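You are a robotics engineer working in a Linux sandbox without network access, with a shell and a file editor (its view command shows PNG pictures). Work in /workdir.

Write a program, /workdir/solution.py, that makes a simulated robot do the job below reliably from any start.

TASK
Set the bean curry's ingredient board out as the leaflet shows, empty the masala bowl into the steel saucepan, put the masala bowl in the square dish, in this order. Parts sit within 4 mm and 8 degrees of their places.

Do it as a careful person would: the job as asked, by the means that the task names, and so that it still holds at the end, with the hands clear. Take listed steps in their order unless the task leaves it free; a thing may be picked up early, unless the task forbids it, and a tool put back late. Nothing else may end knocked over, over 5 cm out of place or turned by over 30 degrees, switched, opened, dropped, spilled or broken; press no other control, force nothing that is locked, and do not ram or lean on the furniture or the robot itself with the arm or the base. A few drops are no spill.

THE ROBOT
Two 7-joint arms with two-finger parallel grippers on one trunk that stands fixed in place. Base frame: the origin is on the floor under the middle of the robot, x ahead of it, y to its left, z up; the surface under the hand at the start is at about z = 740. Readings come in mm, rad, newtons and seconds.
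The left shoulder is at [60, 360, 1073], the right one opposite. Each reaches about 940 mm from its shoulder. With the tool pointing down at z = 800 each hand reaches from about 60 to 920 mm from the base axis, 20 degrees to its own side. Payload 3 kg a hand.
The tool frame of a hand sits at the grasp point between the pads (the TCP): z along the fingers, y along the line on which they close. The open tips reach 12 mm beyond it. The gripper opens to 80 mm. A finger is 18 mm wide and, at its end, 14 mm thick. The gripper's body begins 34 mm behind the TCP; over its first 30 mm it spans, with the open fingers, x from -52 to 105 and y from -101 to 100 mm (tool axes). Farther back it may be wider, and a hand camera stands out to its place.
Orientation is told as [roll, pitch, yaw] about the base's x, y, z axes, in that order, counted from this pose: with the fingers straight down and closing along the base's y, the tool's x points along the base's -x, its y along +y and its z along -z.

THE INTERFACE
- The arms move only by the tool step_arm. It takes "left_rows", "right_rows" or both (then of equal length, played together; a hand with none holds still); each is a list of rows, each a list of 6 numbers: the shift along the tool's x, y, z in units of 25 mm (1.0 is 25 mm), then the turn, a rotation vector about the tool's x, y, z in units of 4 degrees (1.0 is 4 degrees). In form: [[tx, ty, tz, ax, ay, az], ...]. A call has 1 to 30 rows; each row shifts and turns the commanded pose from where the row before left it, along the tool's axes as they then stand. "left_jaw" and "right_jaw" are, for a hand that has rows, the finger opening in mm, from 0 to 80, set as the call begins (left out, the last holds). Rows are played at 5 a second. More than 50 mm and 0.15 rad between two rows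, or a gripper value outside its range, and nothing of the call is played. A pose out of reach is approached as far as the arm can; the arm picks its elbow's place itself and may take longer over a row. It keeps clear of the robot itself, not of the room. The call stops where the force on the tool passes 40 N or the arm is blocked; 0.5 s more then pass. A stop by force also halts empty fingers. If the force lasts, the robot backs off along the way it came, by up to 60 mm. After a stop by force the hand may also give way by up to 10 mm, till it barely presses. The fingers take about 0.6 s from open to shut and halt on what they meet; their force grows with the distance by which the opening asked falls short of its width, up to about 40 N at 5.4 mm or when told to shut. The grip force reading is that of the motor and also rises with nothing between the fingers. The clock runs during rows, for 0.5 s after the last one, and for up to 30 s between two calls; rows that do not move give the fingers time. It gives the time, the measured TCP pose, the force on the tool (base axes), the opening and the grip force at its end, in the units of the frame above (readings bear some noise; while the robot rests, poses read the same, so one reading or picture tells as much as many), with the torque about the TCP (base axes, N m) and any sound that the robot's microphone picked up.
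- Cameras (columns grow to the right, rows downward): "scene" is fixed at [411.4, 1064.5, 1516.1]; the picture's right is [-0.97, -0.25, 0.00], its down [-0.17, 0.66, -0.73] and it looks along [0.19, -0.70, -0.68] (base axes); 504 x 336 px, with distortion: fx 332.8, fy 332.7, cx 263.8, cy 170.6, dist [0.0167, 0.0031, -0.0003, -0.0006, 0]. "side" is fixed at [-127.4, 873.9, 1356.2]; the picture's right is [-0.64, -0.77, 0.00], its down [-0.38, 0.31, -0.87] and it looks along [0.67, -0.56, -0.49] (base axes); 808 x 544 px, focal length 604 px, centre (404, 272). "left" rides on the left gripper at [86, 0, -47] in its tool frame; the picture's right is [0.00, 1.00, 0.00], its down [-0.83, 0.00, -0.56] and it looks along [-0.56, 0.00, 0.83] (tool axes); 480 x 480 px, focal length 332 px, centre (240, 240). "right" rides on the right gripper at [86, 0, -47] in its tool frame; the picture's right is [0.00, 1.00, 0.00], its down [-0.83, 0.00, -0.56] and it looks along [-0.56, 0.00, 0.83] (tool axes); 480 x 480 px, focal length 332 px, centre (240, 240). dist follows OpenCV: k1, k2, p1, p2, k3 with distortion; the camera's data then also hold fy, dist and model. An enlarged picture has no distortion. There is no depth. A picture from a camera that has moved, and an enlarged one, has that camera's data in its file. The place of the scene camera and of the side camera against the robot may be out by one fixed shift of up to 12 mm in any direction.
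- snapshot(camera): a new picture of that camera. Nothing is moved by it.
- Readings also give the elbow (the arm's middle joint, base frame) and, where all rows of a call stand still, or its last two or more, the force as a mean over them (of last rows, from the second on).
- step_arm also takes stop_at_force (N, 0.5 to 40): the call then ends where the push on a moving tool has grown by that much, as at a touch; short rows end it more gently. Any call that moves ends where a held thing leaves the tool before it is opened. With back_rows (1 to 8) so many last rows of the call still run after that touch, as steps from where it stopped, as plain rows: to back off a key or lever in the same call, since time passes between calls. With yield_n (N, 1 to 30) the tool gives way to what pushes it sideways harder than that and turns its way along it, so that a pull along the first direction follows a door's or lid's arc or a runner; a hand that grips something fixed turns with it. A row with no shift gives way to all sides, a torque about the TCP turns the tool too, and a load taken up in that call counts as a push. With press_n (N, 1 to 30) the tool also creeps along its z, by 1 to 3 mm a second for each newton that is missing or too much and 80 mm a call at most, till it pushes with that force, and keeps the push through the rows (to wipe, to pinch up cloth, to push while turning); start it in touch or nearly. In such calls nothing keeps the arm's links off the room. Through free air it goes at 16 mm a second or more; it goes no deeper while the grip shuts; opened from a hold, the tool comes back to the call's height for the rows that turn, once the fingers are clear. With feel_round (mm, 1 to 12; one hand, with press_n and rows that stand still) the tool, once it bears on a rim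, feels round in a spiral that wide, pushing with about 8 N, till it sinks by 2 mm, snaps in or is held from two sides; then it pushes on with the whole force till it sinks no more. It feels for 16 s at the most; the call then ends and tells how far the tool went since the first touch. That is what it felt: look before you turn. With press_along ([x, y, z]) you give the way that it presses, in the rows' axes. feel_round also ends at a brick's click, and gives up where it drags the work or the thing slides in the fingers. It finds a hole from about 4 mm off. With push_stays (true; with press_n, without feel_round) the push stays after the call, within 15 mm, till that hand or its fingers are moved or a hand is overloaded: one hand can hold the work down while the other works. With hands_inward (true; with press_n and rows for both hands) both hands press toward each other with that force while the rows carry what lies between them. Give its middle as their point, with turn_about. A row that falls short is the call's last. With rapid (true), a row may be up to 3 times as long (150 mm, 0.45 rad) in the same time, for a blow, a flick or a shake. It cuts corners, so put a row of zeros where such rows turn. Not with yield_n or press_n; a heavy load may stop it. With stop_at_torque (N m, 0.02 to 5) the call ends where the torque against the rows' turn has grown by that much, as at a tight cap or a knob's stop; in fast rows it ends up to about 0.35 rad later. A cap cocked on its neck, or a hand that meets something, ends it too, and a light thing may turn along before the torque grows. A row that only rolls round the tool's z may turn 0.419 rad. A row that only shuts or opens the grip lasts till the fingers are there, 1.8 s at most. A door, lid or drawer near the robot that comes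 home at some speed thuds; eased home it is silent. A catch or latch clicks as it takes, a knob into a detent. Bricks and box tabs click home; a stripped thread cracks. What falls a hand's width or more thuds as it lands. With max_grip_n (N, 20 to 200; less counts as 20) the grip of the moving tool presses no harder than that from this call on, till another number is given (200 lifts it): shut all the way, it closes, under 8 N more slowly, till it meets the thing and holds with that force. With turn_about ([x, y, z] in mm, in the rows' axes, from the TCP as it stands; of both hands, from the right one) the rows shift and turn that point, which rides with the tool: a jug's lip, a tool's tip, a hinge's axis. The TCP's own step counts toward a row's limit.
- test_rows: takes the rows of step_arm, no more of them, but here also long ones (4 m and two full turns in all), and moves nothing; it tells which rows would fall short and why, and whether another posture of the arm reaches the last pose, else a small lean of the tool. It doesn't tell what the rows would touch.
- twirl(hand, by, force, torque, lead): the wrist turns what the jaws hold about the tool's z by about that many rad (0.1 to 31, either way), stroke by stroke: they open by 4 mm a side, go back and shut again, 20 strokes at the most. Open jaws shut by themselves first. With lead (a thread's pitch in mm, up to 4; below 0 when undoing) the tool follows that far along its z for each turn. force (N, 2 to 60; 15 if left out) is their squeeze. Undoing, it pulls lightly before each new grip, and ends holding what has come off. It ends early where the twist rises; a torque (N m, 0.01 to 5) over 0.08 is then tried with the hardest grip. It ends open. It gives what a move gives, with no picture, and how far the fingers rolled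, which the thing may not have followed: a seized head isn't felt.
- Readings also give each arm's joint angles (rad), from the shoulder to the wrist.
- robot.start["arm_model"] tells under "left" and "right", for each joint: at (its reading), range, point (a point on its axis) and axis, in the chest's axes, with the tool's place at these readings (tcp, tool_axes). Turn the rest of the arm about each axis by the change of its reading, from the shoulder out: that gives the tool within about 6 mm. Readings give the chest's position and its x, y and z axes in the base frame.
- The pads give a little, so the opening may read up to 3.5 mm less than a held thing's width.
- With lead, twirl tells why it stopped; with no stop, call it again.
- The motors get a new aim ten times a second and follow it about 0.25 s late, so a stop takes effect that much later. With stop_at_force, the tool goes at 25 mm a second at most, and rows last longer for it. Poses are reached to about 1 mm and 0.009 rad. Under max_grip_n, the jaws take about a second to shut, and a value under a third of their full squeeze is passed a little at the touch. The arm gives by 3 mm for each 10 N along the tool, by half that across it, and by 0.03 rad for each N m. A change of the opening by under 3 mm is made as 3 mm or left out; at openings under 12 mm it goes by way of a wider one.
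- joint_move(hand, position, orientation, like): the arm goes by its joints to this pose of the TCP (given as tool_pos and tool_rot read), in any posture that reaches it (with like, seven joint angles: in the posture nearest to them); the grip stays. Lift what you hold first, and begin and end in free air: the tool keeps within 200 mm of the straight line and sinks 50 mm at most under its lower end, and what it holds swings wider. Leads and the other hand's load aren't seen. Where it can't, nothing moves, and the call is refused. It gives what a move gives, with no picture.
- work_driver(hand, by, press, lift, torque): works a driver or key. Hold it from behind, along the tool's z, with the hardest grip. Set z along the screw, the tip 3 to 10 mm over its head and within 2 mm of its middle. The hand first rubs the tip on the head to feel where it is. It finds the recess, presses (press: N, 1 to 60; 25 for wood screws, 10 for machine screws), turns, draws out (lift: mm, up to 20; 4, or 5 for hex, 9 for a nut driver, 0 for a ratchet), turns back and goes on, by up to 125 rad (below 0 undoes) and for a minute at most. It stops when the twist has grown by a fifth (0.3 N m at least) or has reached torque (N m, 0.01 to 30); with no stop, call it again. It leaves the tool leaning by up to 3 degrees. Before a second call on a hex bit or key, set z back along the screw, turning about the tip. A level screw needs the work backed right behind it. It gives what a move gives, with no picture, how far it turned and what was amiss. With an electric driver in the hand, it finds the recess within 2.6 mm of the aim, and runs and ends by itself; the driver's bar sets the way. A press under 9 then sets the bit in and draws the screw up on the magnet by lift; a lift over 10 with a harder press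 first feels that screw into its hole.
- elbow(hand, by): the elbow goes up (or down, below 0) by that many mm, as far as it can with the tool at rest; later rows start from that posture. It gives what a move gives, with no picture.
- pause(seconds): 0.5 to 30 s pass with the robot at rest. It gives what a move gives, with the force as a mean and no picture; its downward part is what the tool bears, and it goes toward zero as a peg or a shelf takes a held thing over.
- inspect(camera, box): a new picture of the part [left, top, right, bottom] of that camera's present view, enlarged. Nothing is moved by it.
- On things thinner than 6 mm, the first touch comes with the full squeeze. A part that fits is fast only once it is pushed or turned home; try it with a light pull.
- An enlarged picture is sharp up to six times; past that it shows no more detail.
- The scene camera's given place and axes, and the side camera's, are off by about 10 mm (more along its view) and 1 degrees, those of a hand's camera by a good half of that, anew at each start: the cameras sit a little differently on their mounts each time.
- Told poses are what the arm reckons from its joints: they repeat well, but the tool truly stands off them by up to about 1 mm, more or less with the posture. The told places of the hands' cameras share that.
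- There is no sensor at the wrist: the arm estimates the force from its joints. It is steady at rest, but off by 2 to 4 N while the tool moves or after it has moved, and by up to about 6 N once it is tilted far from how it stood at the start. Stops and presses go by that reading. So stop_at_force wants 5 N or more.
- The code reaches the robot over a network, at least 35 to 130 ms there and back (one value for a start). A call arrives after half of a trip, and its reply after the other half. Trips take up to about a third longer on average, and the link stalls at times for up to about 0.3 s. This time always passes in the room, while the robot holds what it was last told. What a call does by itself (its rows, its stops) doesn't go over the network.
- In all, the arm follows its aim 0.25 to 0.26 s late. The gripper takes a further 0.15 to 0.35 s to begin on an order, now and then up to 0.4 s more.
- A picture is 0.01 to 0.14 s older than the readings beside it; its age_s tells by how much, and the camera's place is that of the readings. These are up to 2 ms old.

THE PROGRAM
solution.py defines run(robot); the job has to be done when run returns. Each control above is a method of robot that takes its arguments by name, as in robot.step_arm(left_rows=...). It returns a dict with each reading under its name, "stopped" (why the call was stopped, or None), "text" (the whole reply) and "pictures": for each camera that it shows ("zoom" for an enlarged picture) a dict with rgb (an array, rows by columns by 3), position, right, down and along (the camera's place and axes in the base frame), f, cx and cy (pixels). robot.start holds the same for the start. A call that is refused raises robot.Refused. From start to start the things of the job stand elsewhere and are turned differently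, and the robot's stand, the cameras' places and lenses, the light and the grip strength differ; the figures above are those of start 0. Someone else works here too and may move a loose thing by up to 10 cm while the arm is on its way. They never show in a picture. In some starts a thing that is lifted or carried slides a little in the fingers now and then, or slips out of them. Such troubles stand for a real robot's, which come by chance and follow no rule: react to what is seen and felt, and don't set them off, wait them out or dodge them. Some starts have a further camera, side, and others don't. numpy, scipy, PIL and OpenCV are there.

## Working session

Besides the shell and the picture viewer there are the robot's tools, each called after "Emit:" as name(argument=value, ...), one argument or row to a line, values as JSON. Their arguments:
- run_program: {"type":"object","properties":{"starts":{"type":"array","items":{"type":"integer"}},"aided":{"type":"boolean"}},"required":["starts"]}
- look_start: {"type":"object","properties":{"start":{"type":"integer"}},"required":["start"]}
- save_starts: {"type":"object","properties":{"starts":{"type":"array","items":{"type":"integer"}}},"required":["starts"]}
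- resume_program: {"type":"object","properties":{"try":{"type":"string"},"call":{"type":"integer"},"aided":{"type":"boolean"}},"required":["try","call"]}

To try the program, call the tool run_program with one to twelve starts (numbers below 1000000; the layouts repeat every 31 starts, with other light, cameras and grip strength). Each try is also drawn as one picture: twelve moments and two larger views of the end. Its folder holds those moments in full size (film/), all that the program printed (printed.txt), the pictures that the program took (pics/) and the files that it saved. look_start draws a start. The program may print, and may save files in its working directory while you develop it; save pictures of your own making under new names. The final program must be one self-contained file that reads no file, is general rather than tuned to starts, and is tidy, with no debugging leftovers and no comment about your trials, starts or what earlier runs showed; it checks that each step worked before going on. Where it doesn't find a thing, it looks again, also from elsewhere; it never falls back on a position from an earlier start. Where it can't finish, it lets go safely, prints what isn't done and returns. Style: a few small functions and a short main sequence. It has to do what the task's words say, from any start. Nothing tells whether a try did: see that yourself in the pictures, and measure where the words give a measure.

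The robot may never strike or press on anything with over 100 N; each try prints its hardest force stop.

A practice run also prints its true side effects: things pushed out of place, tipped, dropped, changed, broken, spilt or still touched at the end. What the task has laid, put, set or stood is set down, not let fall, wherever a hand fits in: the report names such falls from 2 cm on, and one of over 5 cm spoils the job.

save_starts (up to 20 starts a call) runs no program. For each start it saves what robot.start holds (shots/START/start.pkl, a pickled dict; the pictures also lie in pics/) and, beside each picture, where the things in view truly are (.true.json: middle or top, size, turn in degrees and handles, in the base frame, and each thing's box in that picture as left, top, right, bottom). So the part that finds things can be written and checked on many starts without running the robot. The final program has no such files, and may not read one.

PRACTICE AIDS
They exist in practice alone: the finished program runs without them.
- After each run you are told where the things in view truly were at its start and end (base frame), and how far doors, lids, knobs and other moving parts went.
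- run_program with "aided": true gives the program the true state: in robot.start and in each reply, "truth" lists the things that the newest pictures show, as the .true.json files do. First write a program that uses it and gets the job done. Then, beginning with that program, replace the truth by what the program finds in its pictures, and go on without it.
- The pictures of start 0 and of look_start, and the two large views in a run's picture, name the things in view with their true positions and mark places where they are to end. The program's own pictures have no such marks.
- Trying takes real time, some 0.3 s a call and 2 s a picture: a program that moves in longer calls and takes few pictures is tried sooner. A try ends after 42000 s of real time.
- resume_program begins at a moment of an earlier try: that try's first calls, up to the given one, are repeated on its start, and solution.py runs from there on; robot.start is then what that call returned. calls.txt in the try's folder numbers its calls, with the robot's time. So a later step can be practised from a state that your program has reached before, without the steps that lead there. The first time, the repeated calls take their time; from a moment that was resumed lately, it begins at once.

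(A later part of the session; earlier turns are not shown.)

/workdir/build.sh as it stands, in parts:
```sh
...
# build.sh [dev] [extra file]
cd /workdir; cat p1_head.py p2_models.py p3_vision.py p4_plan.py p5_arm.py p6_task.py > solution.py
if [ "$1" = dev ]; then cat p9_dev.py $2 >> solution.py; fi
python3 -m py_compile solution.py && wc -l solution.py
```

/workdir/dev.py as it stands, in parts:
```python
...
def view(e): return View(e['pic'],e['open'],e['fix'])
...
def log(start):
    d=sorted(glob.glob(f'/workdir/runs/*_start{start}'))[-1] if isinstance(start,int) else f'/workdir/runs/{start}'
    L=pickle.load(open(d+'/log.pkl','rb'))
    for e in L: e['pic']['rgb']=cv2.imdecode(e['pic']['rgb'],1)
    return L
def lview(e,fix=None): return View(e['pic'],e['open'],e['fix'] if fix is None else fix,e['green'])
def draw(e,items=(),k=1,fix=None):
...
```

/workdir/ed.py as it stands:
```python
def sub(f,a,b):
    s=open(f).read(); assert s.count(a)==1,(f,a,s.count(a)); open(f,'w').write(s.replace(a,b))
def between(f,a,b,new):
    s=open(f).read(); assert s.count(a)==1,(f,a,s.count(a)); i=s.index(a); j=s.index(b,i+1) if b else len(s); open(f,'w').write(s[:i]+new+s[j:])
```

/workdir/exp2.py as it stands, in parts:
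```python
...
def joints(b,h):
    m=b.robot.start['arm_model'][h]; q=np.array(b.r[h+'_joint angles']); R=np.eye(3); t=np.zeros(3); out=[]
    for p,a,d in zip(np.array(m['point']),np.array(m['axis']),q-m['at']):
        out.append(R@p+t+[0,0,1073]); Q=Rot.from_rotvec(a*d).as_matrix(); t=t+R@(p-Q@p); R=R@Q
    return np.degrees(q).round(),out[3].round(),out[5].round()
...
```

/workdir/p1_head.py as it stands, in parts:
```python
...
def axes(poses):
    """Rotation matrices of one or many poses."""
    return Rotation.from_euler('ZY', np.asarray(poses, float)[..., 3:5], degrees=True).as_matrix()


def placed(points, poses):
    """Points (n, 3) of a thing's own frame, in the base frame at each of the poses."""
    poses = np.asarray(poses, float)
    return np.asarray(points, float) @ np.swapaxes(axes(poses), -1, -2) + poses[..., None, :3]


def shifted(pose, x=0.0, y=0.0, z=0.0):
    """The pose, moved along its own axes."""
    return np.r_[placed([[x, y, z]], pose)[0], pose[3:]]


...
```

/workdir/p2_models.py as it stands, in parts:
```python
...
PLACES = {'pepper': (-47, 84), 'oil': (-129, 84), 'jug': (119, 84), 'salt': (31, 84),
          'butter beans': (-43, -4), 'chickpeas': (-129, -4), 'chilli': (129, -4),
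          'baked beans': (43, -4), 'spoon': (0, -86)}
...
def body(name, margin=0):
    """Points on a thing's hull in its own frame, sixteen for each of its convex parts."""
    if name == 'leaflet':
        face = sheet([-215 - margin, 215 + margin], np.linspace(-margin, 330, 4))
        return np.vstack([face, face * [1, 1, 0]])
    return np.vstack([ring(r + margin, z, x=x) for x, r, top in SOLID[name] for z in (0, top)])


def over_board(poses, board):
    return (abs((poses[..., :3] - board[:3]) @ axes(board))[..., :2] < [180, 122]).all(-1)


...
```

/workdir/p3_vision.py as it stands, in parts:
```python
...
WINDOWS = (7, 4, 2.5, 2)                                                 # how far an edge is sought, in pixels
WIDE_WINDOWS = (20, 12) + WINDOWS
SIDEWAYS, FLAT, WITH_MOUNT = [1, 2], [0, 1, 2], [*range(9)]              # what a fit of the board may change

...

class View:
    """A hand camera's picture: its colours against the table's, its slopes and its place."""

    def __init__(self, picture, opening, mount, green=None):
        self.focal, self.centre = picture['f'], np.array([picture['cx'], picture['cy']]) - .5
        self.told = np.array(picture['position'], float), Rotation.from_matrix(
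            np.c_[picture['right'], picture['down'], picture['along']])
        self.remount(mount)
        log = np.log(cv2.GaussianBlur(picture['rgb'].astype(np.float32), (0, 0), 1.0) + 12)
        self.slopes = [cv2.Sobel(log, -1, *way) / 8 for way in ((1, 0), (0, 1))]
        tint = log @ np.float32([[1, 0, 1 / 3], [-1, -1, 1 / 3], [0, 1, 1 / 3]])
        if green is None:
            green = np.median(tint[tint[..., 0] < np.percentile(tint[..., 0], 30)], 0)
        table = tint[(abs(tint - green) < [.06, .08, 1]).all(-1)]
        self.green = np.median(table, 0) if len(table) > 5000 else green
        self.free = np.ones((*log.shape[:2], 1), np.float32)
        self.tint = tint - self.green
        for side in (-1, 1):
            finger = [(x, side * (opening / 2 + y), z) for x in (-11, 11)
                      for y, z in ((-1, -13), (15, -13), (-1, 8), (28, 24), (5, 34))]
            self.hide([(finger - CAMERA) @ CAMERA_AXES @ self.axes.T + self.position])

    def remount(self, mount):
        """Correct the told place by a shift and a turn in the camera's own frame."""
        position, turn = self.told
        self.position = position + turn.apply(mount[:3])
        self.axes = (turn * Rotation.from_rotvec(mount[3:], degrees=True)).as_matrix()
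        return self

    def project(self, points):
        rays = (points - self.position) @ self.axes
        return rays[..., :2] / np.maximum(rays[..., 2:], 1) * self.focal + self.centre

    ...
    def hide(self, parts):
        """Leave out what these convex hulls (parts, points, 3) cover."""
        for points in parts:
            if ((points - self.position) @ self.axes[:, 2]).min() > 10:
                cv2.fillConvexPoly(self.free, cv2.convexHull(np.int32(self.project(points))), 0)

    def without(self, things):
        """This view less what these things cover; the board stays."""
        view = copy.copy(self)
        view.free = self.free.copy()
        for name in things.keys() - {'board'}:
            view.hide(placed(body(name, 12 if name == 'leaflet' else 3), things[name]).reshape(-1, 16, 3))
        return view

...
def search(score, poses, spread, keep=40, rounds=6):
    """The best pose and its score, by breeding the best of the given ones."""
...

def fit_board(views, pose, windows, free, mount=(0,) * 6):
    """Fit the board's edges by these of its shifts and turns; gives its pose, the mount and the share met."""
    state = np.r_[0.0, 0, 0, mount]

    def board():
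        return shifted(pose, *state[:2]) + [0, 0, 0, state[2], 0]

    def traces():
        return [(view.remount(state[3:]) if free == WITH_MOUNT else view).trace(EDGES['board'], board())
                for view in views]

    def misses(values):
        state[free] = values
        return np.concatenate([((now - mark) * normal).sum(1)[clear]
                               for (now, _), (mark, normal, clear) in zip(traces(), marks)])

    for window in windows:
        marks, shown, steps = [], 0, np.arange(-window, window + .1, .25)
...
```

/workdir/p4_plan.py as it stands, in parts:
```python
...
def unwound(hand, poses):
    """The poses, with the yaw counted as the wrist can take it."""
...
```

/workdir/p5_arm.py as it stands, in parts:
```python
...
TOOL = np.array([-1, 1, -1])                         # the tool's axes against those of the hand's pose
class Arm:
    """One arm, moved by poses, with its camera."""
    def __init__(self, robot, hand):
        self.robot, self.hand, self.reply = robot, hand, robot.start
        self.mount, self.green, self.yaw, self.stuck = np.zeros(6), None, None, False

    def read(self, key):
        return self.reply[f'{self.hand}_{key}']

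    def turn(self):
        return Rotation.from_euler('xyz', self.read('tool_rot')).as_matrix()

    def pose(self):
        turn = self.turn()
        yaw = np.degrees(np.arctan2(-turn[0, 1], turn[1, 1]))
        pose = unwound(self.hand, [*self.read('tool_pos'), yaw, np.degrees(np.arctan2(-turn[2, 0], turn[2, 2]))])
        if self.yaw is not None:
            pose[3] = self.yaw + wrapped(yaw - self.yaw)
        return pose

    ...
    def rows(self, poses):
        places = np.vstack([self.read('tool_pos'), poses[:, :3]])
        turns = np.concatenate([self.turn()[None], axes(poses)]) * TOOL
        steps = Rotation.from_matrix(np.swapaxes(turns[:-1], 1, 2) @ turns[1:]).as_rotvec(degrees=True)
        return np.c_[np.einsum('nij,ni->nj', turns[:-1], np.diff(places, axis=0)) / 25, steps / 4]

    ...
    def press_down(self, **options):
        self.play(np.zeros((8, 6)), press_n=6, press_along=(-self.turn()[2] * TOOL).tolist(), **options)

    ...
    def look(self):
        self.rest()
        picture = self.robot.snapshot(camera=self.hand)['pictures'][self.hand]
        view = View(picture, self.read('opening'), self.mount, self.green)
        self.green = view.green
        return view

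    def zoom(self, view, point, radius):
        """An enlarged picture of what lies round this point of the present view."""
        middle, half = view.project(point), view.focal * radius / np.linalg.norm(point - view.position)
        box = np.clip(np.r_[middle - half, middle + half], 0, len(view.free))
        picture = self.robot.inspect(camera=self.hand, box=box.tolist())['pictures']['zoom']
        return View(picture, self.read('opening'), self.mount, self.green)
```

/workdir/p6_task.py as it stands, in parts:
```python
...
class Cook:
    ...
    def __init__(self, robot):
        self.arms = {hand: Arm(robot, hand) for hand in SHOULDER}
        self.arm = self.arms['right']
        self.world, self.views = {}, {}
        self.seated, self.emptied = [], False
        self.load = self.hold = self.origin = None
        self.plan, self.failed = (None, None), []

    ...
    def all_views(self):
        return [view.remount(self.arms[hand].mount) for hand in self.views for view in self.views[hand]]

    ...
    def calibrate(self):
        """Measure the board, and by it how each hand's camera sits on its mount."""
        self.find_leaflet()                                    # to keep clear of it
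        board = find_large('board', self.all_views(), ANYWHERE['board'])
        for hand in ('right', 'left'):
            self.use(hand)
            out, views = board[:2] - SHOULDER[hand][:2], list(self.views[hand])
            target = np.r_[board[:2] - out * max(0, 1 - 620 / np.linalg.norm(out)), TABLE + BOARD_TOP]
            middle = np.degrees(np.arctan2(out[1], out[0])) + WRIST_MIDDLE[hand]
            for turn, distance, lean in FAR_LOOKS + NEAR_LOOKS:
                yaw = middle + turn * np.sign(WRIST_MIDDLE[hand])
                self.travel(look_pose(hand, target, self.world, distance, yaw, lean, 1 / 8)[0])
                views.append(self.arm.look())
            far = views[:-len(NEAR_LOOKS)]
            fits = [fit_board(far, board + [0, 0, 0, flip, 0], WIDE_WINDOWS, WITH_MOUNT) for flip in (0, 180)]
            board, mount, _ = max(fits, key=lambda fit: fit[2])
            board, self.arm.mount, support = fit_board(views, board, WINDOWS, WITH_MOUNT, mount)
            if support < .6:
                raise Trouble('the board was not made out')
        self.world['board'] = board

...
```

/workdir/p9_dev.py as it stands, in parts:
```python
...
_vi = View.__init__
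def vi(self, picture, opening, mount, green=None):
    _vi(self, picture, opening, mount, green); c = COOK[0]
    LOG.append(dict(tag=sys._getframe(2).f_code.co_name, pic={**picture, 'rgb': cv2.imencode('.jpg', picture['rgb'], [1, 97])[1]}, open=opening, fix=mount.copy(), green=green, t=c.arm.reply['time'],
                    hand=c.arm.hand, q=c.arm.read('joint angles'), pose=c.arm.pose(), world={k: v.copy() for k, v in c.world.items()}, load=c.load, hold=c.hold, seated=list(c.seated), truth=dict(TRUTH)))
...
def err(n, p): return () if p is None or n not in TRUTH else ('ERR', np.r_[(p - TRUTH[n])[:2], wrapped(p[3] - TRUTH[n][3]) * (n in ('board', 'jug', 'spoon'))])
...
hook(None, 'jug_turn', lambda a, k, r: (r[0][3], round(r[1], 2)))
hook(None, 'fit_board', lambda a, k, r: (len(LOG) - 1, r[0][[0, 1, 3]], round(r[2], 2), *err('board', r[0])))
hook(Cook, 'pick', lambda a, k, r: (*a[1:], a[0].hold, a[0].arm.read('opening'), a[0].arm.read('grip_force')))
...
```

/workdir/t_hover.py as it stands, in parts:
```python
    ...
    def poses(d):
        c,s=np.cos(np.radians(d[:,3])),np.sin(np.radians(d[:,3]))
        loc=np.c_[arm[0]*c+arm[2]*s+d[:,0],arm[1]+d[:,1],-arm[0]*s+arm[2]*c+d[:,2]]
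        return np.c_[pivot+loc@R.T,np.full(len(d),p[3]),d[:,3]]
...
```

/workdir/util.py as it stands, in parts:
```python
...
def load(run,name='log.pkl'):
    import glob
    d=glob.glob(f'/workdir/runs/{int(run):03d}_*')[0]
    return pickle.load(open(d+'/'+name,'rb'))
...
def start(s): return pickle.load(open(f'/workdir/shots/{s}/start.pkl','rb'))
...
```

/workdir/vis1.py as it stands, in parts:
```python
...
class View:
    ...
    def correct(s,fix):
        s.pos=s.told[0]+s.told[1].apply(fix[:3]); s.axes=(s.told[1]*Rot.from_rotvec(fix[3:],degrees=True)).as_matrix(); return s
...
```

```bash
cd /workdir
cp p3_vision.py p3_old.py; cp p5_arm.py p5_old.py; cat > e1.py <<'E'
from ed import *
sub('p3_vision.py', "SIDEWAYS, FLAT, WITH_MOUNT = [1, 2], [0, 1, 2], [*range(9)]              # what a fit of the board may change",
'''
# An arm's flaws: its camera's shift and turn on the mount, and how far its five inner joints stand off their readings.
FLAWLESS = np.zeros(11)

# What a fit of the board may change: the board's shifts and turn, then the flaws.
SIDEWAYS, FLAT, WITH_MOUNT, WITH_JOINTS = [1, 2], [0, 1, 2], [*range(9)], [*range(14)]''')
sub('p3_vision.py', '''class View:''', '''def deflection(joints, flaws, point):
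    """How far a point of the hand truly stands off, and how the hand is turned; joints are (places, axes)."""
    places, ways = joints[:, 1:6]
    angles = np.radians(flaws[6:])
    return angles @ np.cross(ways, point - places), Rotation.from_rotvec(angles @ ways)


class View:''')
sub('p3_vision.py', "def __init__(self, picture, opening, mount, green=None):", "def __init__(self, picture, opening, joints, flaws, green=None):")
sub('p3_vision.py', '''        self.remount(mount)
''', '''        self.joints = joints
        self.correct(flaws)
''')
between('p3_vision.py', '    def remount', '    def project', '''    def correct(self, flaws):
        """Correct the camera's told place for the arm's flaws."""
        position, turn = self.told
        shift, twist = deflection(self.joints, flaws, position)
        self.position = position + shift + turn.apply(flaws[:3])
        self.axes = (twist * turn * Rotation.from_rotvec(flaws[3:6], degrees=True)).as_matrix()
        return self

''')
sub('p3_vision.py', '''def fit_board(views, pose, windows, free, mount=(0,) * 6):
    """Fit the board's edges by these of its shifts and turns; gives its pose, the mount and the share met."""
    state = np.r_[0.0, 0, 0, mount]''', '''def fit_board(views, pose, windows, free, flaws=FLAWLESS):
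    """Fit the board's edges; gives its pose, the arm's flaws and the share of the edges that are met."""
    state = np.r_[0.0, 0, 0, flaws]''')
sub('p3_vision.py', "(view.remount(state[3:]) if free == WITH_MOUNT else view)", "(view.correct(state[3:]) if max(free) > 2 else view)")
sub('p5_arm.py', "self.mount, self.green, self.yaw, self.stuck = np.zeros(6), None, None, False", "self.flaws, self.green, self.yaw, self.stuck = FLAWLESS, None, None, False")
between('p5_arm.py', '    def turn(self):', '        if self.yaw is not None', '''    def joints(self):
        """A point on each joint's axis and the axes' directions, as an array (2, 7, 3)."""
        model = self.robot.start['arm_model'][self.hand]
        places, ways = np.add(model['point'], self.robot.start['chest position']), np.array(model['axis'], float)
        for i, angle in enumerate(np.subtract(self.read('joint angles'), model['at'])):
            turn = Rotation.from_rotvec(angle * ways[i])
            places[i:], ways[i:] = places[i] + turn.apply(places[i:] - places[i]), turn.apply(ways[i:])
        return np.array([places, ways])

    def tool(self):
        """The hand's true place and axes."""
        shift, twist = deflection(self.joints(), self.flaws, self.read('tool_pos'))
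        return self.read('tool_pos') + shift, (twist * Rotation.from_euler('xyz', self.read('tool_rot'))).as_matrix()

    def pose(self):
        place, turn = self.tool()
        yaw = np.degrees(np.arctan2(-turn[0, 1], turn[1, 1]))
        pose = unwound(self.hand, [*place, yaw, np.degrees(np.arctan2(-turn[2, 0], turn[2, 2]))])
''')
sub('p5_arm.py', '''        places = np.vstack([self.read('tool_pos'), poses[:, :3]])
        turns = np.concatenate([self.turn()[None], axes(poses)]) * TOOL
''', '''        place, turn = self.tool()
        places, turns = np.vstack([place, poses[:, :3]]), np.concatenate([turn[None], axes(poses)]) * TOOL
''')
sub('p5_arm.py', "(-self.turn()[2] * TOOL)", "(-self.tool()[1][2] * TOOL)")
sub('p5_arm.py', '''        view = View(picture, self.read('opening'), self.mount, self.green)
''', '''        view = View(picture, self.read('opening'), self.joints(), self.flaws, self.green)
''')
sub('p5_arm.py', "return View(picture, self.read('opening'), self.mount, self.green)", "return View(picture, self.read('opening'), self.joints(), self.flaws, self.green)")
sub('p6_task.py', "view.remount(self.arms[hand].mount)", "view.correct(self.arms[hand].flaws)")
sub('p6_task.py', '''            board, mount, _ = max(fits, key=lambda fit: fit[2])
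            board, self.arm.mount, support = fit_board(views, board, WINDOWS, WITH_MOUNT, mount)
''', '''            board, flaws, _ = max(fits, key=lambda fit: fit[2])
            board, self.arm.flaws, support = fit_board(views, board, WINDOWS, WITH_JOINTS, flaws)
''')
sub('p6_task.py', '"""Measure the board, and by it how each hand\'s camera sits on its mount."""', '"""Measure the board, and by it each arm\'s flaws."""')
sub('p9_dev.py', "def vi(self, picture, opening, mount, green=None):\n    _vi(self, picture, opening, mount, green)", "def vi(self, picture, opening, joints, mount, green=None):\n    _vi(self, picture, opening, joints, mount, green)")
sub('p9_dev.py', "round(r[2], 2), *err('board', r[0])))", "round(r[2], 2), *err('board', r[0]), *([str(r[1].round(2).tolist())] if a[3] == WITH_JOINTS else [])))")
sub('dev.py', "def lview(e,fix=None): return View(e['pic'],e['open'],e['fix'] if fix is None else fix,e['green'])", '''START0=pickle.load(open('/workdir/shots/0/start.pkl','rb'))
def ljoints(e):
    a=Arm(type('R',(),dict(start=START0)),e['hand']); a.reply={e['hand']+'_joint angles':e['q']}; return a.joints()
def lview(e,fix=None): return View(e['pic'],e['open'],ljoints(e),np.r_[e['fix'] if fix is None else fix,np.zeros(5)][:11],e['green'])''')
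E
python3 e1.py && ./build.sh && python3 - <<'E'
import pickle
s=pickle.load(open('/workdir/shots/0/start.pkl','rb')); print([k for k in s]); print(s['chest position'], s['arm_model']['left']['tcp'])
for i in (1,5,9): 
    s=pickle.load(open(f'/workdir/shots/{i}/start.pkl','rb')); print(s['chest position'], s['chest axes'], s['arm_model']['left']['point'][0])
E
cat > t_cal4.py <<'E'
from dev import *
import sys
def errs(L,hand,m,b):
    out=[]
    for i,e in enumerate(L[20:]):
        if e['hand']!=hand: continue
        top=e['tag']=='look_at' and over_board(e['pose'],b) ; hov=e['tag']=='look' and e['load'] in PLACES and e['load']!='spoon' and over_board(e['pose'],b) and e['pose'][2]<900
        if not(top or hov): continue
        v=lview(e,m); n=e['load']
        if n: v.hide(placed(placed((body(n)-e['hold'][:3])@axes(np.r_[0,0,0,e['hold'][3:]]),np.zeros(5)),e['pose']).reshape(-1,16,3))
        W={k:p for k,p in L[min(i+22,len(L)-1)]['world'].items()}
        v=v.without(without(W,n)); q,_,s=fit_board([v],b,(12,)+WINDOWS,FLAT)
        d=e['truth']['board'][:2]-L[8]['truth']['board'][:2] if e['truth'] else 0
        loc=(e['pose'][:3]-b[:3])@axes(b)
        if s>.55: out.append(np.r_[(shifted(q,*loc[:2])-shifted(b,*loc[:2]))[:2]-d,s,top])
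    return np.array(out).reshape(-1,4)
for run in sys.argv[1:]:
    L=log(run); b0=L[20]['world']['board']; s=run[-3:]
    for hand,idx in (('left',[0,1,2,3,*range(14,20)]),('right',range(4,14))):
        V=[lview(L[i],np.zeros(6)) for i in idx]; b1,fix,_=fit_board(V[:6],b0,WIDE_WINDOWS,WITH_MOUNT)
        for free in (WITH_MOUNT,WITH_JOINTS):
            b,m,sup=fit_board(V,b1,WINDOWS,free,fix); E=errs(L,hand,m,b)
            s+=f' | {hand[0]} {sup:.2f} '+(f'{np.sqrt((E[:,:2]**2).sum(1).mean()):.1f} {np.hypot(*E[:,:2].T).max():.1f} {E[:,2].min():.2f}' if len(E) else '-')
            if L[8]['truth']: s+=f" T{np.hypot(*(b-L[8]['truth']['board'])[:2]):.1f}"
        s+=' '+str(m[6:].round(2).tolist()).replace(' ','').replace('0.','.')
    print(s,flush=True)
E
(python3 t_cal4.py $(cd runs; ls -d 020_*) > o1.txt 2>&1 & python3 t_cal4.py $(cd runs; ls -d 023_* | head -6) > o2.txt 2>&1; wait); cat o1.txt o2.txt
```

```text
1306 solution.py
['stopped', 'text', 'time', 'left_tool_pos', 'left_tool_rot', 'left_force', 'left_torque', 'left_opening', 'left_grip_force', 'left_joint angles', 'left_elbow', 'right_tool_pos', 'right_tool_rot', 'right_force', 'right_torque', 'right_opening', 'right_grip_force', 'right_joint angles', 'right_elbow', 'chest position', 'chest axes', 'pictures', 'arm_model']
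[0.1, -0.1, 1072.9] [375.1, 374.5, 76.0]
[0.1, 0.1, 1072.9] [[1.0, -0.0002, 0.0], [0.0002, 1.0, 0.0], [0.0, 0.0, 1.0]] [60.0, 360.0, 0.0]
[-0.1, 0.1, 1072.9] [[1.0, -0.0002, 0.0], [0.0002, 1.0, 0.0], [0.0, 0.0, 1.0]] [60.0, 360.0, 0.0]
[0.0, -0.2, 1072.9] [[1.0, -0.0002, 0.0], [0.0002, 1.0, 0.0], [0.0, 0.0, 1.0]] [60.0, 360.0, 0.0]
101 | l 0.99 0.6 1.6 0.66 T0.2 | l 0.99 0.8 1.7 0.68 T0.6 [-.07,.01,.03,.07,-.03] | r 0.98 1.0 1.7 0.87 T1.4 | r 0.98 0.8 1.3 0.78 T0.5 [-.05,-.02,-.07,-.04,.07]
110 | l 1.00 0.4 1.3 0.66 T0.8 | l 1.00 0.4 1.2 0.64 T1.1 [-.01,.0,.06,.03,-.03] | r 0.99 - T1.9 | r 1.00 - T1.1 [-.02,.11,-.01,-.02,.13]
113 | l 0.86 1.2 2.2 0.75 T2.4 | l 1.00 0.7 1.3 0.90 T3.3 [.07,.36,-.04,.25,.03] | r 0.99 - T0.7 | r 0.99 - T0.9 [-.14,-.0,.11,-.0,.05]
121 | l 1.00 0.9 2.8 0.58 T0.5 | l 0.99 0.8 2.7 0.60 T0.7 [.02,-.04,.01,-.0,.04] | r 1.00 0.7 1.1 0.91 T1.0 | r 1.00 0.3 0.5 0.89 T0.8 [-.13,.02,.05,.02,-.0]
t93 | l 0.99 0.3 0.6 0.84 T0.5 | l 1.00 0.4 0.8 0.87 T1.4 [-.09,-.06,-.02,-.0,.09] | r 0.98 - T1.5 | r 0.99 - T1.3 [-.23,-.11,.12,.06,-.02]
t98 | l 0.98 0.9 1.4 0.76 T1.9 | l 0.99 0.7 1.2 0.80 T0.8 [.0,-.14,.08,.02,-.02] | r 0.99 0.5 0.7 0.90 T1.8 | r 0.99 1.4 1.9 0.57 T1.4 [-.13,-.01,.05,.11,-.03]
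124 | l 0.99 0.5 1.5 0.69 | l 0.99 0.4 1.1 0.71 [-.01,-.07,.06,.01,-.1] | r 0.98 - | r 0.99 - [-.07,.03,.02,-.09,.08]
125 | l 0.95 0.8 1.4 0.57 | l 0.99 0.5 1.6 0.55 [.08,.1,-.11,.21,.13] | r 0.99 0.8 1.0 0.75 | r 0.99 1.1 2.3 0.75 [-.16,-.03,.05,.02,-.01]
126 | l 0.99 0.4 0.6 0.83 | l 1.00 0.4 0.9 0.65 [-.04,-.05,.07,.04,.01] | r 0.99 - | r 0.99 - [-.14,.01,.1,-.01,.01]
127 | l 0.99 0.9 2.7 0.56 | l 0.99 0.7 2.3 0.61 [.01,.04,-.03,-.11,.1] | r 1.00 - | r 1.00 - [-.07,.0,.06,-.01,.0]
128 | l 0.81 1.6 3.9 0.61 | l 0.99 0.7 2.3 0.68 [.11,-.05,-.05,.47,-.01] | r 0.99 - | r 0.99 - [-.06,.01,.04,-.05,-.02]
129 | l 0.99 1.5 3.8 0.61 | l 0.99 1.5 3.3 0.57 [-.1,.0,.05,.1,.01] | r 0.98 0.4 0.4 0.97 | r 0.98 - [-.17,-.01,.05,.03,.1]
```

```bash
cd /workdir && cat > e1.py <<'E'
from ed import *
sub('p3_vision.py', '''        return np.concatenate([((now - mark) * normal).sum(1)[clear]
                               for (now, _), (mark, normal, clear) in zip(traces(), marks)])
''', '''        return np.concatenate([((now - mark) * normal).sum(1)[clear]
                               for (now, _), (mark, normal, clear) in zip(traces(), marks)]
                              + [state[9:] * window * PK] * PN * (free == WITH_JOINTS))
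''')
E
cp p3_vision.py p3_keep.py; python3 e1.py; cat > t_cal5.py <<'E'
import dev
from dev import *
import sys
src=open('t_cal4.py').read(); exec(src[:src.index('for run in')])
R=[]
for run in sys.argv[2:]:
    L=log(run); b0=L[20]['world']['board']
    for hand,idx in (('left',[0,1,2,3,*range(14,20)]),('right',range(4,14))):
        V=[lview(L[i],np.zeros(6)) for i in idx]; b1,fix,_=fit_board(V[:6],b0,WIDE_WINDOWS,WITH_MOUNT); row=[]
        for free,dev.PK,dev.PN in ((WITH_MOUNT,0,0),(WITH_JOINTS,0,0),(WITH_JOINTS,1,15),(WITH_JOINTS,1,60),(WITH_JOINTS,.4,150)):
            b,m,sup=fit_board(V,b1,WINDOWS,free,fix); row.append((sup,errs(L,hand,m,b),m,np.hypot(*(b-L[8]['truth']['board'])[:2]) if L[8]['truth'] else np.nan))
        R.append((run,hand,row))
pickle.dump(R,open(sys.argv[1],'wb'))
E
(OMP_NUM_THREADS=1 python3 t_cal5.py v/c1.pkl $(cd runs; ls -d 020_* 023_* | head -9) > o1.txt 2>&1 & OMP_NUM_THREADS=1 python3 t_cal5.py v/c2.pkl $(cd runs; ls -d 020_* 023_* | tail -9) > o2.txt 2>&1; wait); cat o1.txt o2.txt; cat > t1.py <<'E'
import pickle,numpy as np
np.set_printoptions(suppress=True,precision=2,linewidth=170)
R=pickle.load(open('v/c1.pkl','rb'))+pickle.load(open('v/c2.pkl','rb'))
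for k in range(5):
    s=''
    for hand in ('left','right'):
        E=np.vstack([r[2][k][1] for r in R if r[1]==hand]); d=np.hypot(*E[:,:2].T)
        for top in (0,1): m=E[:,3]==top; s+=f' {hand[0]}{top} n{m.sum()} rms {np.sqrt((d[m]**2).mean()):.2f} p95 {np.percentile(d[m],95):.2f} sup {E[m,2].mean():.3f}|'
    print(k,s,np.nanmean([r[2][k][3] for r in R]).round(2))
for r in R:
    if r[2][0][0]<.96: print(r[0],[(round(float(x[0]),2),x[2][6:]) for x in r[2][1:]])
E
python3 t1.py
```

```text
Traceback (most recent call last):
  File "/workdir/t_cal5.py", line 9, in <module>
    V=[lview(L[i],np.zeros(6)) for i in idx]; b1,fix,_=fit_board(V[:6],b0,WIDE_WINDOWS,WITH_MOUNT); row=[]
                                                       ~~~~~~~~~^^^^^^^^^^^^^^^^^^^^^^^^^^^^^^^^^^
  File "<string>", line 295, in fit_board
  File "<string>", line 282, in misses
NameError: name 'PK' is not defined
Traceback (most recent call last):
  File "/workdir/t_cal5.py", line 9, in <module>
    V=[lview(L[i],np.zeros(6)) for i in idx]; b1,fix,_=fit_board(V[:6],b0,WIDE_WINDOWS,WITH_MOUNT); row=[]
                                                       ~~~~~~~~~^^^^^^^^^^^^^^^^^^^^^^^^^^^^^^^^^^
  File "<string>", line 295, in fit_board
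  File "<string>", line 282, in misses
NameError: name 'PK' is not definedTraceback (most recent call last):
  File "/workdir/t1.py", line 3, in <module>
    R=pickle.load(open('v/c1.pkl','rb'))+pickle.load(open('v/c2.pkl','rb'))
                  ~~~~^^^^^^^^^^^^^^^^^
FileNotFoundError: [Errno 2] No such file or directory: 'v/c1.pkl'
```

```bash
cd /workdir && sed -i 's/^R=\[\]/R=[]; dev.PK=dev.PN=0/' t_cal5.py; (OMP_NUM_THREADS=1 python3 t_cal5.py v/c1.pkl $(cd runs; ls -d 020_* 023_* | head -9) > o1.txt 2>&1 & OMP_NUM_THREADS=1 python3 t_cal5.py v/c2.pkl $(cd runs; ls -d 020_* 023_* | tail -9) > o2.txt 2>&1; wait); tail -n 3 o1.txt o2.txt; python3 t1.py 2>&1 | tail -20
```

```text
==> o1.txt <==

==> o2.txt <==
0  l0 n218 rms 0.83 p95 1.61 sup 0.917| l1 n169 rms 0.92 p95 2.20 sup 0.974| r0 n20 rms 0.83 p95 1.69 sup 0.923| r1 n22 rms 0.72 p95 1.26 sup 0.990| 1.22
1  l0 n219 rms 0.74 p95 1.61 sup 0.931| l1 n169 rms 0.66 p95 1.20 sup 0.982| r0 n16 rms 1.01 p95 1.68 sup 0.892| r1 n20 rms 0.73 p95 1.30 sup 0.958| 1.16
2  l0 n218 rms 0.72 p95 1.49 sup 0.932| l1 n169 rms 0.65 p95 1.21 sup 0.982| r0 n18 rms 1.18 p95 2.25 sup 0.860| r1 n21 rms 0.65 p95 1.03 sup 0.951| 1.14
3  l0 n218 rms 0.70 p95 1.46 sup 0.933| l1 n169 rms 0.65 p95 1.16 sup 0.982| r0 n19 rms 0.97 p95 1.72 sup 0.880| r1 n22 rms 0.61 p95 1.09 sup 0.956| 1.12
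4  l0 n219 rms 0.72 p95 1.57 sup 0.929| l1 n169 rms 0.65 p95 1.20 sup 0.982| r0 n19 rms 1.26 p95 2.34 sup 0.858| r1 n22 rms 0.67 p95 1.08 sup 0.946| 1.13
020_start113 [(1.0, array([ 0.07,  0.36, -0.04,  0.25,  0.03])), (1.02, array([ 0.06,  0.36, -0.02,  0.25,  0.02])), (1.09, array([ 0.04,  0.36, -0.01,  0.25,  0.02])), (1.22, array([ 0.06,  0.35, -0.02,  0.25,  0.02]))]
023_start125 [(0.99, array([ 0.08,  0.1 , -0.11,  0.21,  0.13])), (1.01, array([ 0.06,  0.09, -0.09,  0.22,  0.12])), (1.08, array([ 0.03,  0.08, -0.05,  0.22,  0.09])), (1.22, array([ 0.05,  0.09, -0.08,  0.21,  0.1 ]))]
023_start128 [(0.99, array([ 0.11, -0.05, -0.05,  0.47, -0.01])), (1.02, array([ 0.1 , -0.05, -0.04,  0.47, -0.01])), (1.08, array([ 0.06, -0.04, -0.02,  0.48, -0.02])), (1.21, array([ 0.09, -0.04, -0.04,  0.47, -0.01]))]
023_start130 [(0.97, array([-0.19,  0.02, -0.01,  0.1 ,  0.05])), (1.0, array([-0.16,  0.03, -0.02,  0.09,  0.05])), (1.08, array([-0.11,  0.04, -0.04,  0.06,  0.03])), (1.25, array([-0.11,  0.04, -0.05,  0.07,  0.05]))]
023_start134 [(0.98, array([-0.28,  0.02,  0.11, -0.07, -0.03])), (1.01, array([-0.25,  0.02,  0.08, -0.07, -0.01])), (1.11, array([-0.2 ,  0.02,  0.04, -0.08,  0.01])), (1.31, array([-0.19,  0.02,  0.04, -0.09,  0.02]))]
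```

```bash
cd /workdir && cat > t1.py <<'E'
import pickle,numpy as np
np.set_printoptions(suppress=True,precision=2,linewidth=170)
R=pickle.load(open('v/c1.pkl','rb'))+pickle.load(open('v/c2.pkl','rb'))
print(sorted((round(float(r[2][0][0]),3),r[1][0]) for r in R)[:14])
for th in (.97,.98,.99):
  for k in (1,3):
    s=''
    for hand in ('left','right'):
        E=np.vstack([r[2][k*int(r[2][0][0]<th)][1] for r in R if r[1]==hand]); d=np.hypot(*E[:,:2].T)
        for top in (0,1): m=E[:,3]==top; s+=f' {hand[0]}{top} n{m.sum()} rms {np.sqrt((d[m]**2).mean()):.2f} p95 {np.percentile(d[m],95):.2f} sup {E[m,2].mean():.3f}|'
    print(th,k,s)
for r in R:
    if r[1]=='right' and len(r[2][0][1]): print(r[0],r[2][1][2][6:],[(np.hypot(*x[1][:,:2].T).round(1).tolist(),x[1][:,2].round(2).tolist()) for x in (r[2][0],r[2][3])])
E
python3 t1.py | cut -c1-330
```

```text
[(0.81, 'l'), (0.862, 'l'), (0.934, 'r'), (0.937, 'r'), (0.947, 'l'), (0.968, 'r'), (0.979, 'r'), (0.98, 'r'), (0.981, 'r'), (0.983, 'l'), (0.983, 'l'), (0.984, 'r'), (0.985, 'l'), (0.986, 'l')]
0.97 1  l0 n218 rms 0.74 p95 1.59 sup 0.928| l1 n169 rms 0.69 p95 1.20 sup 0.981| r0 n20 rms 0.83 p95 1.69 sup 0.923| r1 n22 rms 0.72 p95 1.26 sup 0.990|
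0.97 3  l0 n218 rms 0.74 p95 1.56 sup 0.930| l1 n169 rms 0.69 p95 1.22 sup 0.981| r0 n20 rms 0.83 p95 1.69 sup 0.923| r1 n22 rms 0.72 p95 1.26 sup 0.990|
0.98 1  l0 n218 rms 0.74 p95 1.59 sup 0.928| l1 n169 rms 0.69 p95 1.20 sup 0.981| r0 n20 rms 0.83 p95 1.69 sup 0.923| r1 n22 rms 0.72 p95 1.26 sup 0.990|
0.98 3  l0 n218 rms 0.74 p95 1.56 sup 0.930| l1 n169 rms 0.69 p95 1.22 sup 0.981| r0 n20 rms 0.83 p95 1.69 sup 0.923| r1 n22 rms 0.72 p95 1.26 sup 0.990|
0.99 1  l0 n219 rms 0.71 p95 1.50 sup 0.931| l1 n169 rms 0.66 p95 1.20 sup 0.983| r0 n17 rms 0.83 p95 1.25 sup 0.889| r1 n20 rms 0.85 p95 1.38 sup 0.957|
0.99 3  l0 n218 rms 0.70 p95 1.45 sup 0.933| l1 n169 rms 0.66 p95 1.22 sup 0.982| r0 n19 rms 0.86 p95 1.34 sup 0.875| r1 n22 rms 0.73 p95 1.27 sup 0.955|
020_start101 [-0.05 -0.02 -0.07 -0.04  0.07] [([1.7, 1.7, 0.4, 0.5, 0.6, 0.3, 0.5], [0.92, 0.87, 0.98, 1.0, 1.0, 0.97, 0.99]), ([1.3, 1.3, 0.3, 0.3, 0.8, 0.4, 0.2], [0.87, 0.78, 0.98, 1.0, 0.98, 0.97, 0.99])]
020_start121 [-0.13  0.02  0.05  0.02 -0.  ] [([1.1, 0.6, 0.5, 0.6], [0.95, 0.91, 1.0, 1.0]), ([0.6, 0.0, 0.3, 0.2], [0.95, 0.91, 1.0, 1.0])]
020_start98 [-0.13 -0.01  0.05  0.11 -0.03] [([0.3, 0.7, 0.4, 0.7], [0.9, 0.95, 1.0, 1.0]), ([0.5, 0.3, 0.5, 0.8], [0.78, 0.75, 0.95, 0.75])]
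023_start125 [-0.16 -0.03  0.05  0.02 -0.01] [([0.8, 0.5, 0.7, 0.6, 0.9, 1.0, 0.9, 0.8], [0.89, 0.75, 1.0, 1.0, 0.99, 0.95, 0.94, 0.99]), ([1.6, 1.7, 0.5, 0.5, 0.7, 0.8, 0.7, 0.6], [0.89, 0.83, 1.0, 1.0, 0.99, 0.96, 0.94, 1.0])]
023_start129 [-0.17 -0.01  0.05  0.03  0.1 ] [([0.4, 0.4, 0.4, 0.4], [0.99, 0.98, 0.99, 0.97]), ([1.8, 0.2, 1.2], [0.63, 0.85, 0.65])]
023_start131 [-0.12 -0.02  0.04 -0.01  0.01] [([0.1, 0.3, 1.4, 1.3], [1.0, 1.0, 1.0, 1.0]), ([0.0, 0.2, 1.1, 1.0], [1.0, 1.0, 1.0, 1.0])]
023_start132 [ 0.04  0.02 -0.04 -0.03  0.04] [([1.2, 1.1, 0.3, 0.4, 0.3, 0.3, 0.3], [0.81, 0.61, 0.99, 1.0, 1.0, 0.98, 0.99]), ([1.3, 1.2, 0.2, 0.3, 0.4, 0.4, 0.3], [0.82, 0.61, 0.99, 1.0, 1.0, 0.98, 0.99])]
023_start135 [-0.15 -0.03  0.02 -0.03  0.05] [([0.8, 0.8, 0.8, 0.9], [0.98, 0.99, 1.0, 1.0]), ([0.7, 0.6, 0.6, 0.6], [0.99, 0.99, 1.0, 1.0])]
```

```bash
cd /workdir && cp p3_keep.py p3_vision.py && cat > e1.py <<'E'
from ed import *
sub('p6_task.py', '''            board, self.arm.flaws, support = fit_board(views, board, WINDOWS, WITH_JOINTS, flaws)
            if support < .6:
''', '''            board, flaws, support = fit_board(views, board, WINDOWS, WITH_MOUNT, flaws)
            if support < .97:
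                board, flaws, support = fit_board(views, board, WINDOWS, WITH_JOINTS, flaws)
            self.arm.flaws = flaws
            if support < .6:
''')
E
python3 e1.py; cat > t1.py <<'E'
import glob,re,numpy as np
np.set_printoptions(suppress=True,precision=1,linewidth=170)
num=lambda s:np.array(re.findall(r'-?\d+\.?\d*',s),float)
for d in sorted(glob.glob('runs/017_*')+glob.glob('runs/019_*')+glob.glob('runs/02[03]_*')):
    N=open(d+'/notes.txt').read().split('\n'); k=[i for i,l in enumerate(N) if 'is_set spoon' in l]
    if not k: continue
    k=k[0]; b=num(N[k-1].split('[')[1].split(']')[0]); a=np.radians(b[2]); R=np.array([[np.cos(a),np.sin(a)],[-np.sin(a),np.cos(a)]])
    off=R@num(N[k].split('[')[1])[:2]
    p=max(i for i in range(k) if 'pick spoon' in N[i]); hold=num(N[p].split('[')[2].split(']')[0]); c=N[p-1]
    sp=num(c.split('[')[1].split(']')[0]); a=np.radians(sp[3]); Rs=np.array([[np.cos(a),np.sin(a)],[-np.sin(a),np.cos(a)]])
    dc=Rs@num(c.split(' d [')[1].split(']')[0]); er=Rs@num(N[p-2].split('ERR')[1])[:2] if 'ERR' in N[p-2] else ''
    hb=[num(N[i].split('[')[1].split(']')[0]) for i in range(p,k-1) if 'fit_board' in N[i]][-1]
    end=re.search(r'spoon(\[[^\]]*\])',N[-2]) if 'END' in N[-2] else None
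    print(d[5:].replace('start',''),N[p].split()[3][0],'hold',hold[[0,3,4]],'off',off,'confirm',dc,'board before-after',R@(hb-b)[:2],'look err',er,end and end[1])
E
python3 t1.py | sed -E 's/ +/ /g; s/\[ /[/g; s/ \]/]/g'
```

```text
017_104 l hold [-80.1 -359.9 0.] off [-2.6 -0.6] confirm [-1.2 0.1] board before-after [-0.3 -0.2] look err [1. -0.5] [-3.0, -0.2, 758.0, -1.0]
017_105 l hold [-40. 0.1 0.1] off [3.4 -1.1] confirm [2.1 -1.9] board before-after [-0. 0.1] look err [-2.3 0.8] [0.4, 0.7, 758.0, 0.0]
017_106 l hold [-59.8 0.2 -0.2] off [0.7 -0.1] confirm [0.1 0.] board before-after [-0.3 0.2] look err [0.1 -0.5] [-0.6, 0.6, 758.0, 0.0]
017_119 l hold [-59.6 0. -0.] off [0.8 -1.] confirm [-0.6 0.4] board before-after [0.4 0.] look err [0.1 -0.3] [-0.0, 0.0, 758.0, 0.0]
017_123 l hold [-69.6 -360. 0.1] off [0.5 -1.] confirm [-0.4 0.1] board before-after [1.3 0.4] look err [0.9 -0.7] [1.0, -1.0, 758.0, 0.0]
017_96 l hold [-50.2 0.4 0.3] off [0. -0.6] confirm [-0.3 0.6] board before-after [-0.4 -0.] look err [-0.5 -1.3] [1.0, -0.0, 758.0, 0.0]
017_99 l hold [-0.5 -0.2 0.1] off [1.8 -0.4] confirm [-1.4 -0.8] board before-after [0.1 0.3] look err [-0.3 -0.2] [2.0, -0.0, 758.0, 0.0]
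019_108 l hold [-49.8 0.2 -0.3] off [-0.5 -0.6] confirm [0.3 -0.1] board before-after [0.5 -0.3] look err [0. 0.1] [-0.0, 0.0, 758.0, 0.0]
019_109 l hold [-50.1 -0.1 -0.2] off [-1.5 -0.2] confirm [0.6 -0.5] board before-after [-0.7 0.] look err [0.6 0.] [-0.5, 1.0, 758.0, 0.0]
019_111 l hold [-69.7 -360.2 -0.2] off [1.1 -0.2] confirm [-0.5 -0.2] board before-after [0.1 0.1] look err [0.3 -0.4] [1.0, -0.0, 758.0, 1.0]
019_112 l hold [-10.1 -359.6 -0.1] off [1.2 -1.] confirm [-1. -0.8] board before-after [-0.2 -0.4] look err [0.3 0.3] [2.0, -0.1, 758.0, 0.0]
019_113 l hold [-49.7 -360. -0.3] off [-2.9 -0.9] confirm [0.5 0.7] board before-after [-1.9 -1.7] look err [-0.1 0.6] [-3.4, 1.0, 761.0, -2.0]
019_114 l hold [0.1 -360.2 -0.2] off [-1.1 -0.5] confirm [0.1 -0.1] board before-after [0.6 -0.3] look err [1.2 -0.4] [-1.0, 0.0, 758.0, 0.0]
019_115 l hold [-79.9 0.3 0.] off [0.2 -0.9] confirm [-1.6 -0.3] board before-after [-0.3 0.] look err [-1.1 -0.] [1.0, -0.3, 758.0, -1.0]
019_116 l hold [50.2 -359.7 28.] off [0.3 -0.9] confirm [-0.2 0.7] board before-after [0.4 0.3] look err [-1.3 -0.3] [0.4, -0.7, 758.0, 0.0]
019_117 l hold [40.2 -0.4 -0.3] off [0.4 -0.9] confirm [-0.4 -1.7] board before-after [-0.1 -0.4] look err [0.5 -0.6] [1.0, -0.0, 758.0, 0.0]
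019_118 l hold [-39.9 -0.1 -0.1] off [0.8 -0.3] confirm [0.3 -0.1] board before-after [0.2 0.7] look err [-0.6 -0.2] [1.0, -0.0, 758.0, 0.0]
019_120 l hold [19.7 0. 0.2] off [0.7 -1.] confirm [-0.4 -0.3] board before-after [0.1 0.1] look err [0.5 -0.6] [1.5, -0.2, 758.0, 0.0]
019_122 l hold [-90. -359.7 -0.4] off [0.6 1.7] confirm [-2. -0.7] board before-after [0.4 0.3] look err [0.2 0.5] [0.5, 0.9, 758.0, 0.0]
020_101 l hold [-80.1 -0.2 -0.1] off [-0.3 -0.3] confirm [-0.4 0.1] board before-after [0.1 -0.2] look err [0.5 -0.7] [-1.0, -0.0, 758.0, 0.0]
020_110 l hold [10.3 -0.1 0.] off [0.7 -0.8] confirm [0.1 -0.2] board before-after [0.8 0.2] look err [-0.3 0.7] [0.0, -0.1, 758.0, 0.0]
020_113 l hold [20.2 -360. 0.2] off [-0.7 -0.4] confirm [-0.6 0.5] board before-after [1.1 -0.9] look err [0.6 1.2] [-0.4, 0.7, 758.0, 0.0]
020_121 l hold [-91. -359.7 -0.] off [-0.5 -0.8] confirm [-0.2 -0.1] board before-after [0.3 0.3] look err [-0.5 0.7] [0.5, -0.0, 758.0, 0.0]
020_93 l hold [19.7 0.1 0.1] off [-0.8 0.] confirm [0.7 0.1] board before-after [-0. 0.5] look err [0.2 0.1] [-0.1, 0.8, 758.0, 0.0]
020_98 l hold [20.3 -359.9 0.3] off [0.1 -0.7] confirm [-0.2 0.1] board before-after [-0.2 0.5] look err [0. -1.3] [-0.5, -0.0, 758.0, 0.0]
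023_124 l hold [19.9 0.2 0.1] off [2.4 -1.3] confirm [-0.5 -0.2] board before-after [1.3 0.6] look err None
023_125 r hold [-49.7 0. -20.] off [2.5 -0.5] confirm [-3.2 -2.3] board before-after [1.2 0.2] look err None
023_126 l hold [-0.7 -360. 0.] off [-0.1 -0.5] confirm [0.5 0.7] board before-after [0.2 0.7] look err None
023_127 l hold [-50.1 0.5 0.1] off [1.2 -1.1] confirm [1.2 0.2] board before-after [0.7 0.3] look err None
023_128 l hold [-30.3 0.1 0.1] off [-2.8 1.7] confirm [-1.3 -0.4] board before-after [1.4 -1.] look err None
023_129 l hold [19.4 0.1 0.4] off [-1.3 -0.5] confirm [0.1 -0.2] board before-after [0.1 0.4] look err None
023_130 l hold [0.6 -360. -0.2] off [-0.7 -0.1] confirm [-0.2 0.3] board before-after [0.7 -0.1] look err None
023_131 l hold [40.2 -0. -0.1] off [0. -0.4] confirm [-0.4 0.3] board before-after [0.4 0.2] look err None
023_132 l hold [-80.3 -359.9 -0.2] off [0.7 -0.3] confirm [-1.2 -0.2] board before-after [0.4 -0.3] look err None
023_133 l hold [-40.3 0.3 0.4] off [0.7 -0.6] confirm [0.1 -0.2] board before-after [0.1 0.6] look err None
023_134 l hold [-50.2 -360.1 0.4] off [-0.6 -0.5] confirm [-0.3 0.2] board before-after [0. 0.7] look err None
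023_135 l hold [-90.8 -359.7 -0.1] off [2.5 -1.2] confirm [-0.8 -0.] board before-after [0.5 0.6] look err None
```

```bash
cd /workdir && for d in runs/019_* runs/020_* runs/023_*; do echo -n "${d##*start}: "; grep fit_board $d/notes.txt | tail -n +7 | sed -E 's/.*\] ([0-9.]+)( ERR.*)?$/\1/; s/.*\] ([0-9.]+) ERR.*/\1/' | sort -n | head -3 | tr '\n' ' '; echo -n '| '; done; echo; grep -h "Trouble" runs/019_*/printed.txt runs/020_*/printed.txt runs/023_*/printed.txt | sed -E 's/(butter beans|baked beans|chickpeas|pepper|oil|salt|jug|chilli)/X/; s/\.$//' | sort | uniq -c
```

```text
108: 0.89 0.95 0.96 | 109: 0.9 0.91 0.92 | 111: 0.87 0.87 0.88 | 112: 0.85 0.88 0.89 | 113: 0.0 0.21 0.59 | 114: 0.66 0.87 0.94 | 115: 0.88 0.89 0.93 | 116: 0.82 0.84 0.86 | 117: 0.83 0.85 0.86 | 118: 0.84 0.86 0.89 | 120: 0.85 0.86 0.95 | 122: 0.74 0.76 0.82 | 101: 0.89 0.9 0.91 | 110: 0.88 0.93 0.94 | 113: 0.81 0.83 0.83 | 121: 0.83 0.83 0.84 | 93: 0.83 0.84 0.85 | 98: 0.79 0.8 0.82 | 124: 0.85 0.89 0.93 | 125: 0.68 0.8 0.81 | 126: 0.91 0.93 0.93 | 127: 0.67 0.78 0.78 | 128: 0.57 0.58 0.58 | 129: 0.71 0.74 0.82 | 130: 0.8 0.82 0.86 | 131: 0.89 0.93 0.96 | 132: 0.72 0.8 0.91 | 133: 0.87 0.93 0.94 | 134: 0.77 0.93 0.93 | 135: 0.84 0.86 0.86 | 
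      7 Trouble: did not get the spoon to the right place
      4 Trouble: no longer see the X at the same place
      9 Trouble: the X is no longer where it was
      2 Trouble: the X is not in the hand
      5 Trouble: the board is no longer where it was
      1 Trouble: the bowl is not in the hand
      2 Trouble: the hand does not hold the X
      4 Trouble: the hand does not hold the spoon
      1 Trouble: the spoon is not at its place
```

```bash
cd /workdir && for d in runs/019_* runs/020_* runs/023_*; do grep -B2 -A2 "pick TROUBLE.*\(no longer\)" $d/notes.txt | grep " sight " | sed -E 's/ +/ /g; s/\[ /[/g; s/ T .* d / d /; s/ERR.*//' | awk -v s=${d##*start} 'BEGIN{printf "%s",s} {$1="";$2=""; printf " |%s",$0} END{print ""}' | grep '|' | cut -c1-260; done
```

```text
108 |  33 salt [833.4 366.1 740. 0. 0. ] d [0.9 -3.3] |  34 salt [903.6 285.8 759.5 9.6 90. ] d [70.2 -80.3] |  35 salt [833.6 365.9 740. 0. 0. ] d [0.3 -0.2] |  36 salt [833. 366.1 740. 0. 0. ] d [-0.7 0.2] |  40 butter beans [522.3 363.6 740. 0. 0. ] d [-1.6
112 |  33 salt [666.8 408.6 740. 0. 0. ] d [-1. -2.5] |  34 salt None d None |  35 salt [667. 409.8 740. 0. 0. ] d [0.1 1.3] |  36 salt [665.8 408.1 740. 0. 0. ] d [-1.1 -1.7] |  45 chickpeas [779.3 287.3 740. 0. 0. ] d [0.5 -0.1] |  46 chickpeas [867.8 286.7 
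114 |  33 salt [704.1 375.8 740. 0. 0. ] d [-2.6 -3.4] |  34 salt [641.2 417.2 740. 0. 0. ] d [-62.9 41.4] |  35 salt [640.9 417.2 740. 0. 0. ] d [-63.2 41.4] |  36 salt [641.1 417.3 740. 0. 0. ] d [0.2 0. ]
118 |  38 butter beans [515.5 328.8 740. 0. 0. ] d [-0.7 -0.3] |  39 butter beans [451.4 352.9 740. 0. 0. ] d [-64.1 24.2] |  40 butter beans [452. 353.3 740. 0. 0. ] d [-63.5 24.5] |  41 butter beans [452.7 353.2 740. 0. 0. ] d [0.8 -0.1]
120 |  33 salt [806. 377.5 740. 0. 0. ] d [-3.6 0.3] |  34 salt [891.4 369. 759.5 13.6 90. ] d [85.4 -8.5] |  35 salt [806.4 377.5 740. 0. 0. ] d [0.4 -0. ] |  36 salt [806. 376.7 740. 0. 0. ] d [-0.4 -0.7]
122 |  33 salt [808.3 368.3 740. 0. 0. ] d [-1.3 -2.4] |  34 salt [876.1 284.3 759.5 -2.3 90. ] d [67.8 -84. ] |  35 salt [808.6 368.6 740. 0. 0. ] d [0.3 0.3] |  36 salt [808.1 366.8 740. 0. 0. ] d [-0.5 -1.8]
101 |  35 jug [948.8 -66.6 768. 204.2 90. ] d [41.9 18.1] |  36 jug [906.8 -84.4 740. 200.5 0. ] d [-0. 0.3]
125 |  42 butter beans [457.6 308.6 740. 0. 0. ] d [0.6 0.7] |  43 butter beans [450.9 223.9 740. 0. 0. ] d [-6.7 -84.7] |  44 butter beans [451.1 224.8 740. 0. 0. ] d [-6.5 -83.8] |  45 butter beans [451. 224.9 740. 0. 0. ] d [-0. 0.1]
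126 |  32 jug None d None |  33 jug [794.9 287.5 740. 0. 0. ] d [0.1 -0.4]
127 |  32 jug [783.5 10.4 768. 137.9 90. ] d [40.7 41.9] |  33 jug [762.5 29.8 740. 0. 0. ] d [19.8 61.3]
128 |  38 jug [796.8 131.8 768. 115. 90. ] d [30.4 52.4] |  39 jug [783.3 155.7 740. 0. 0. ] d [16.9 76.3]
```

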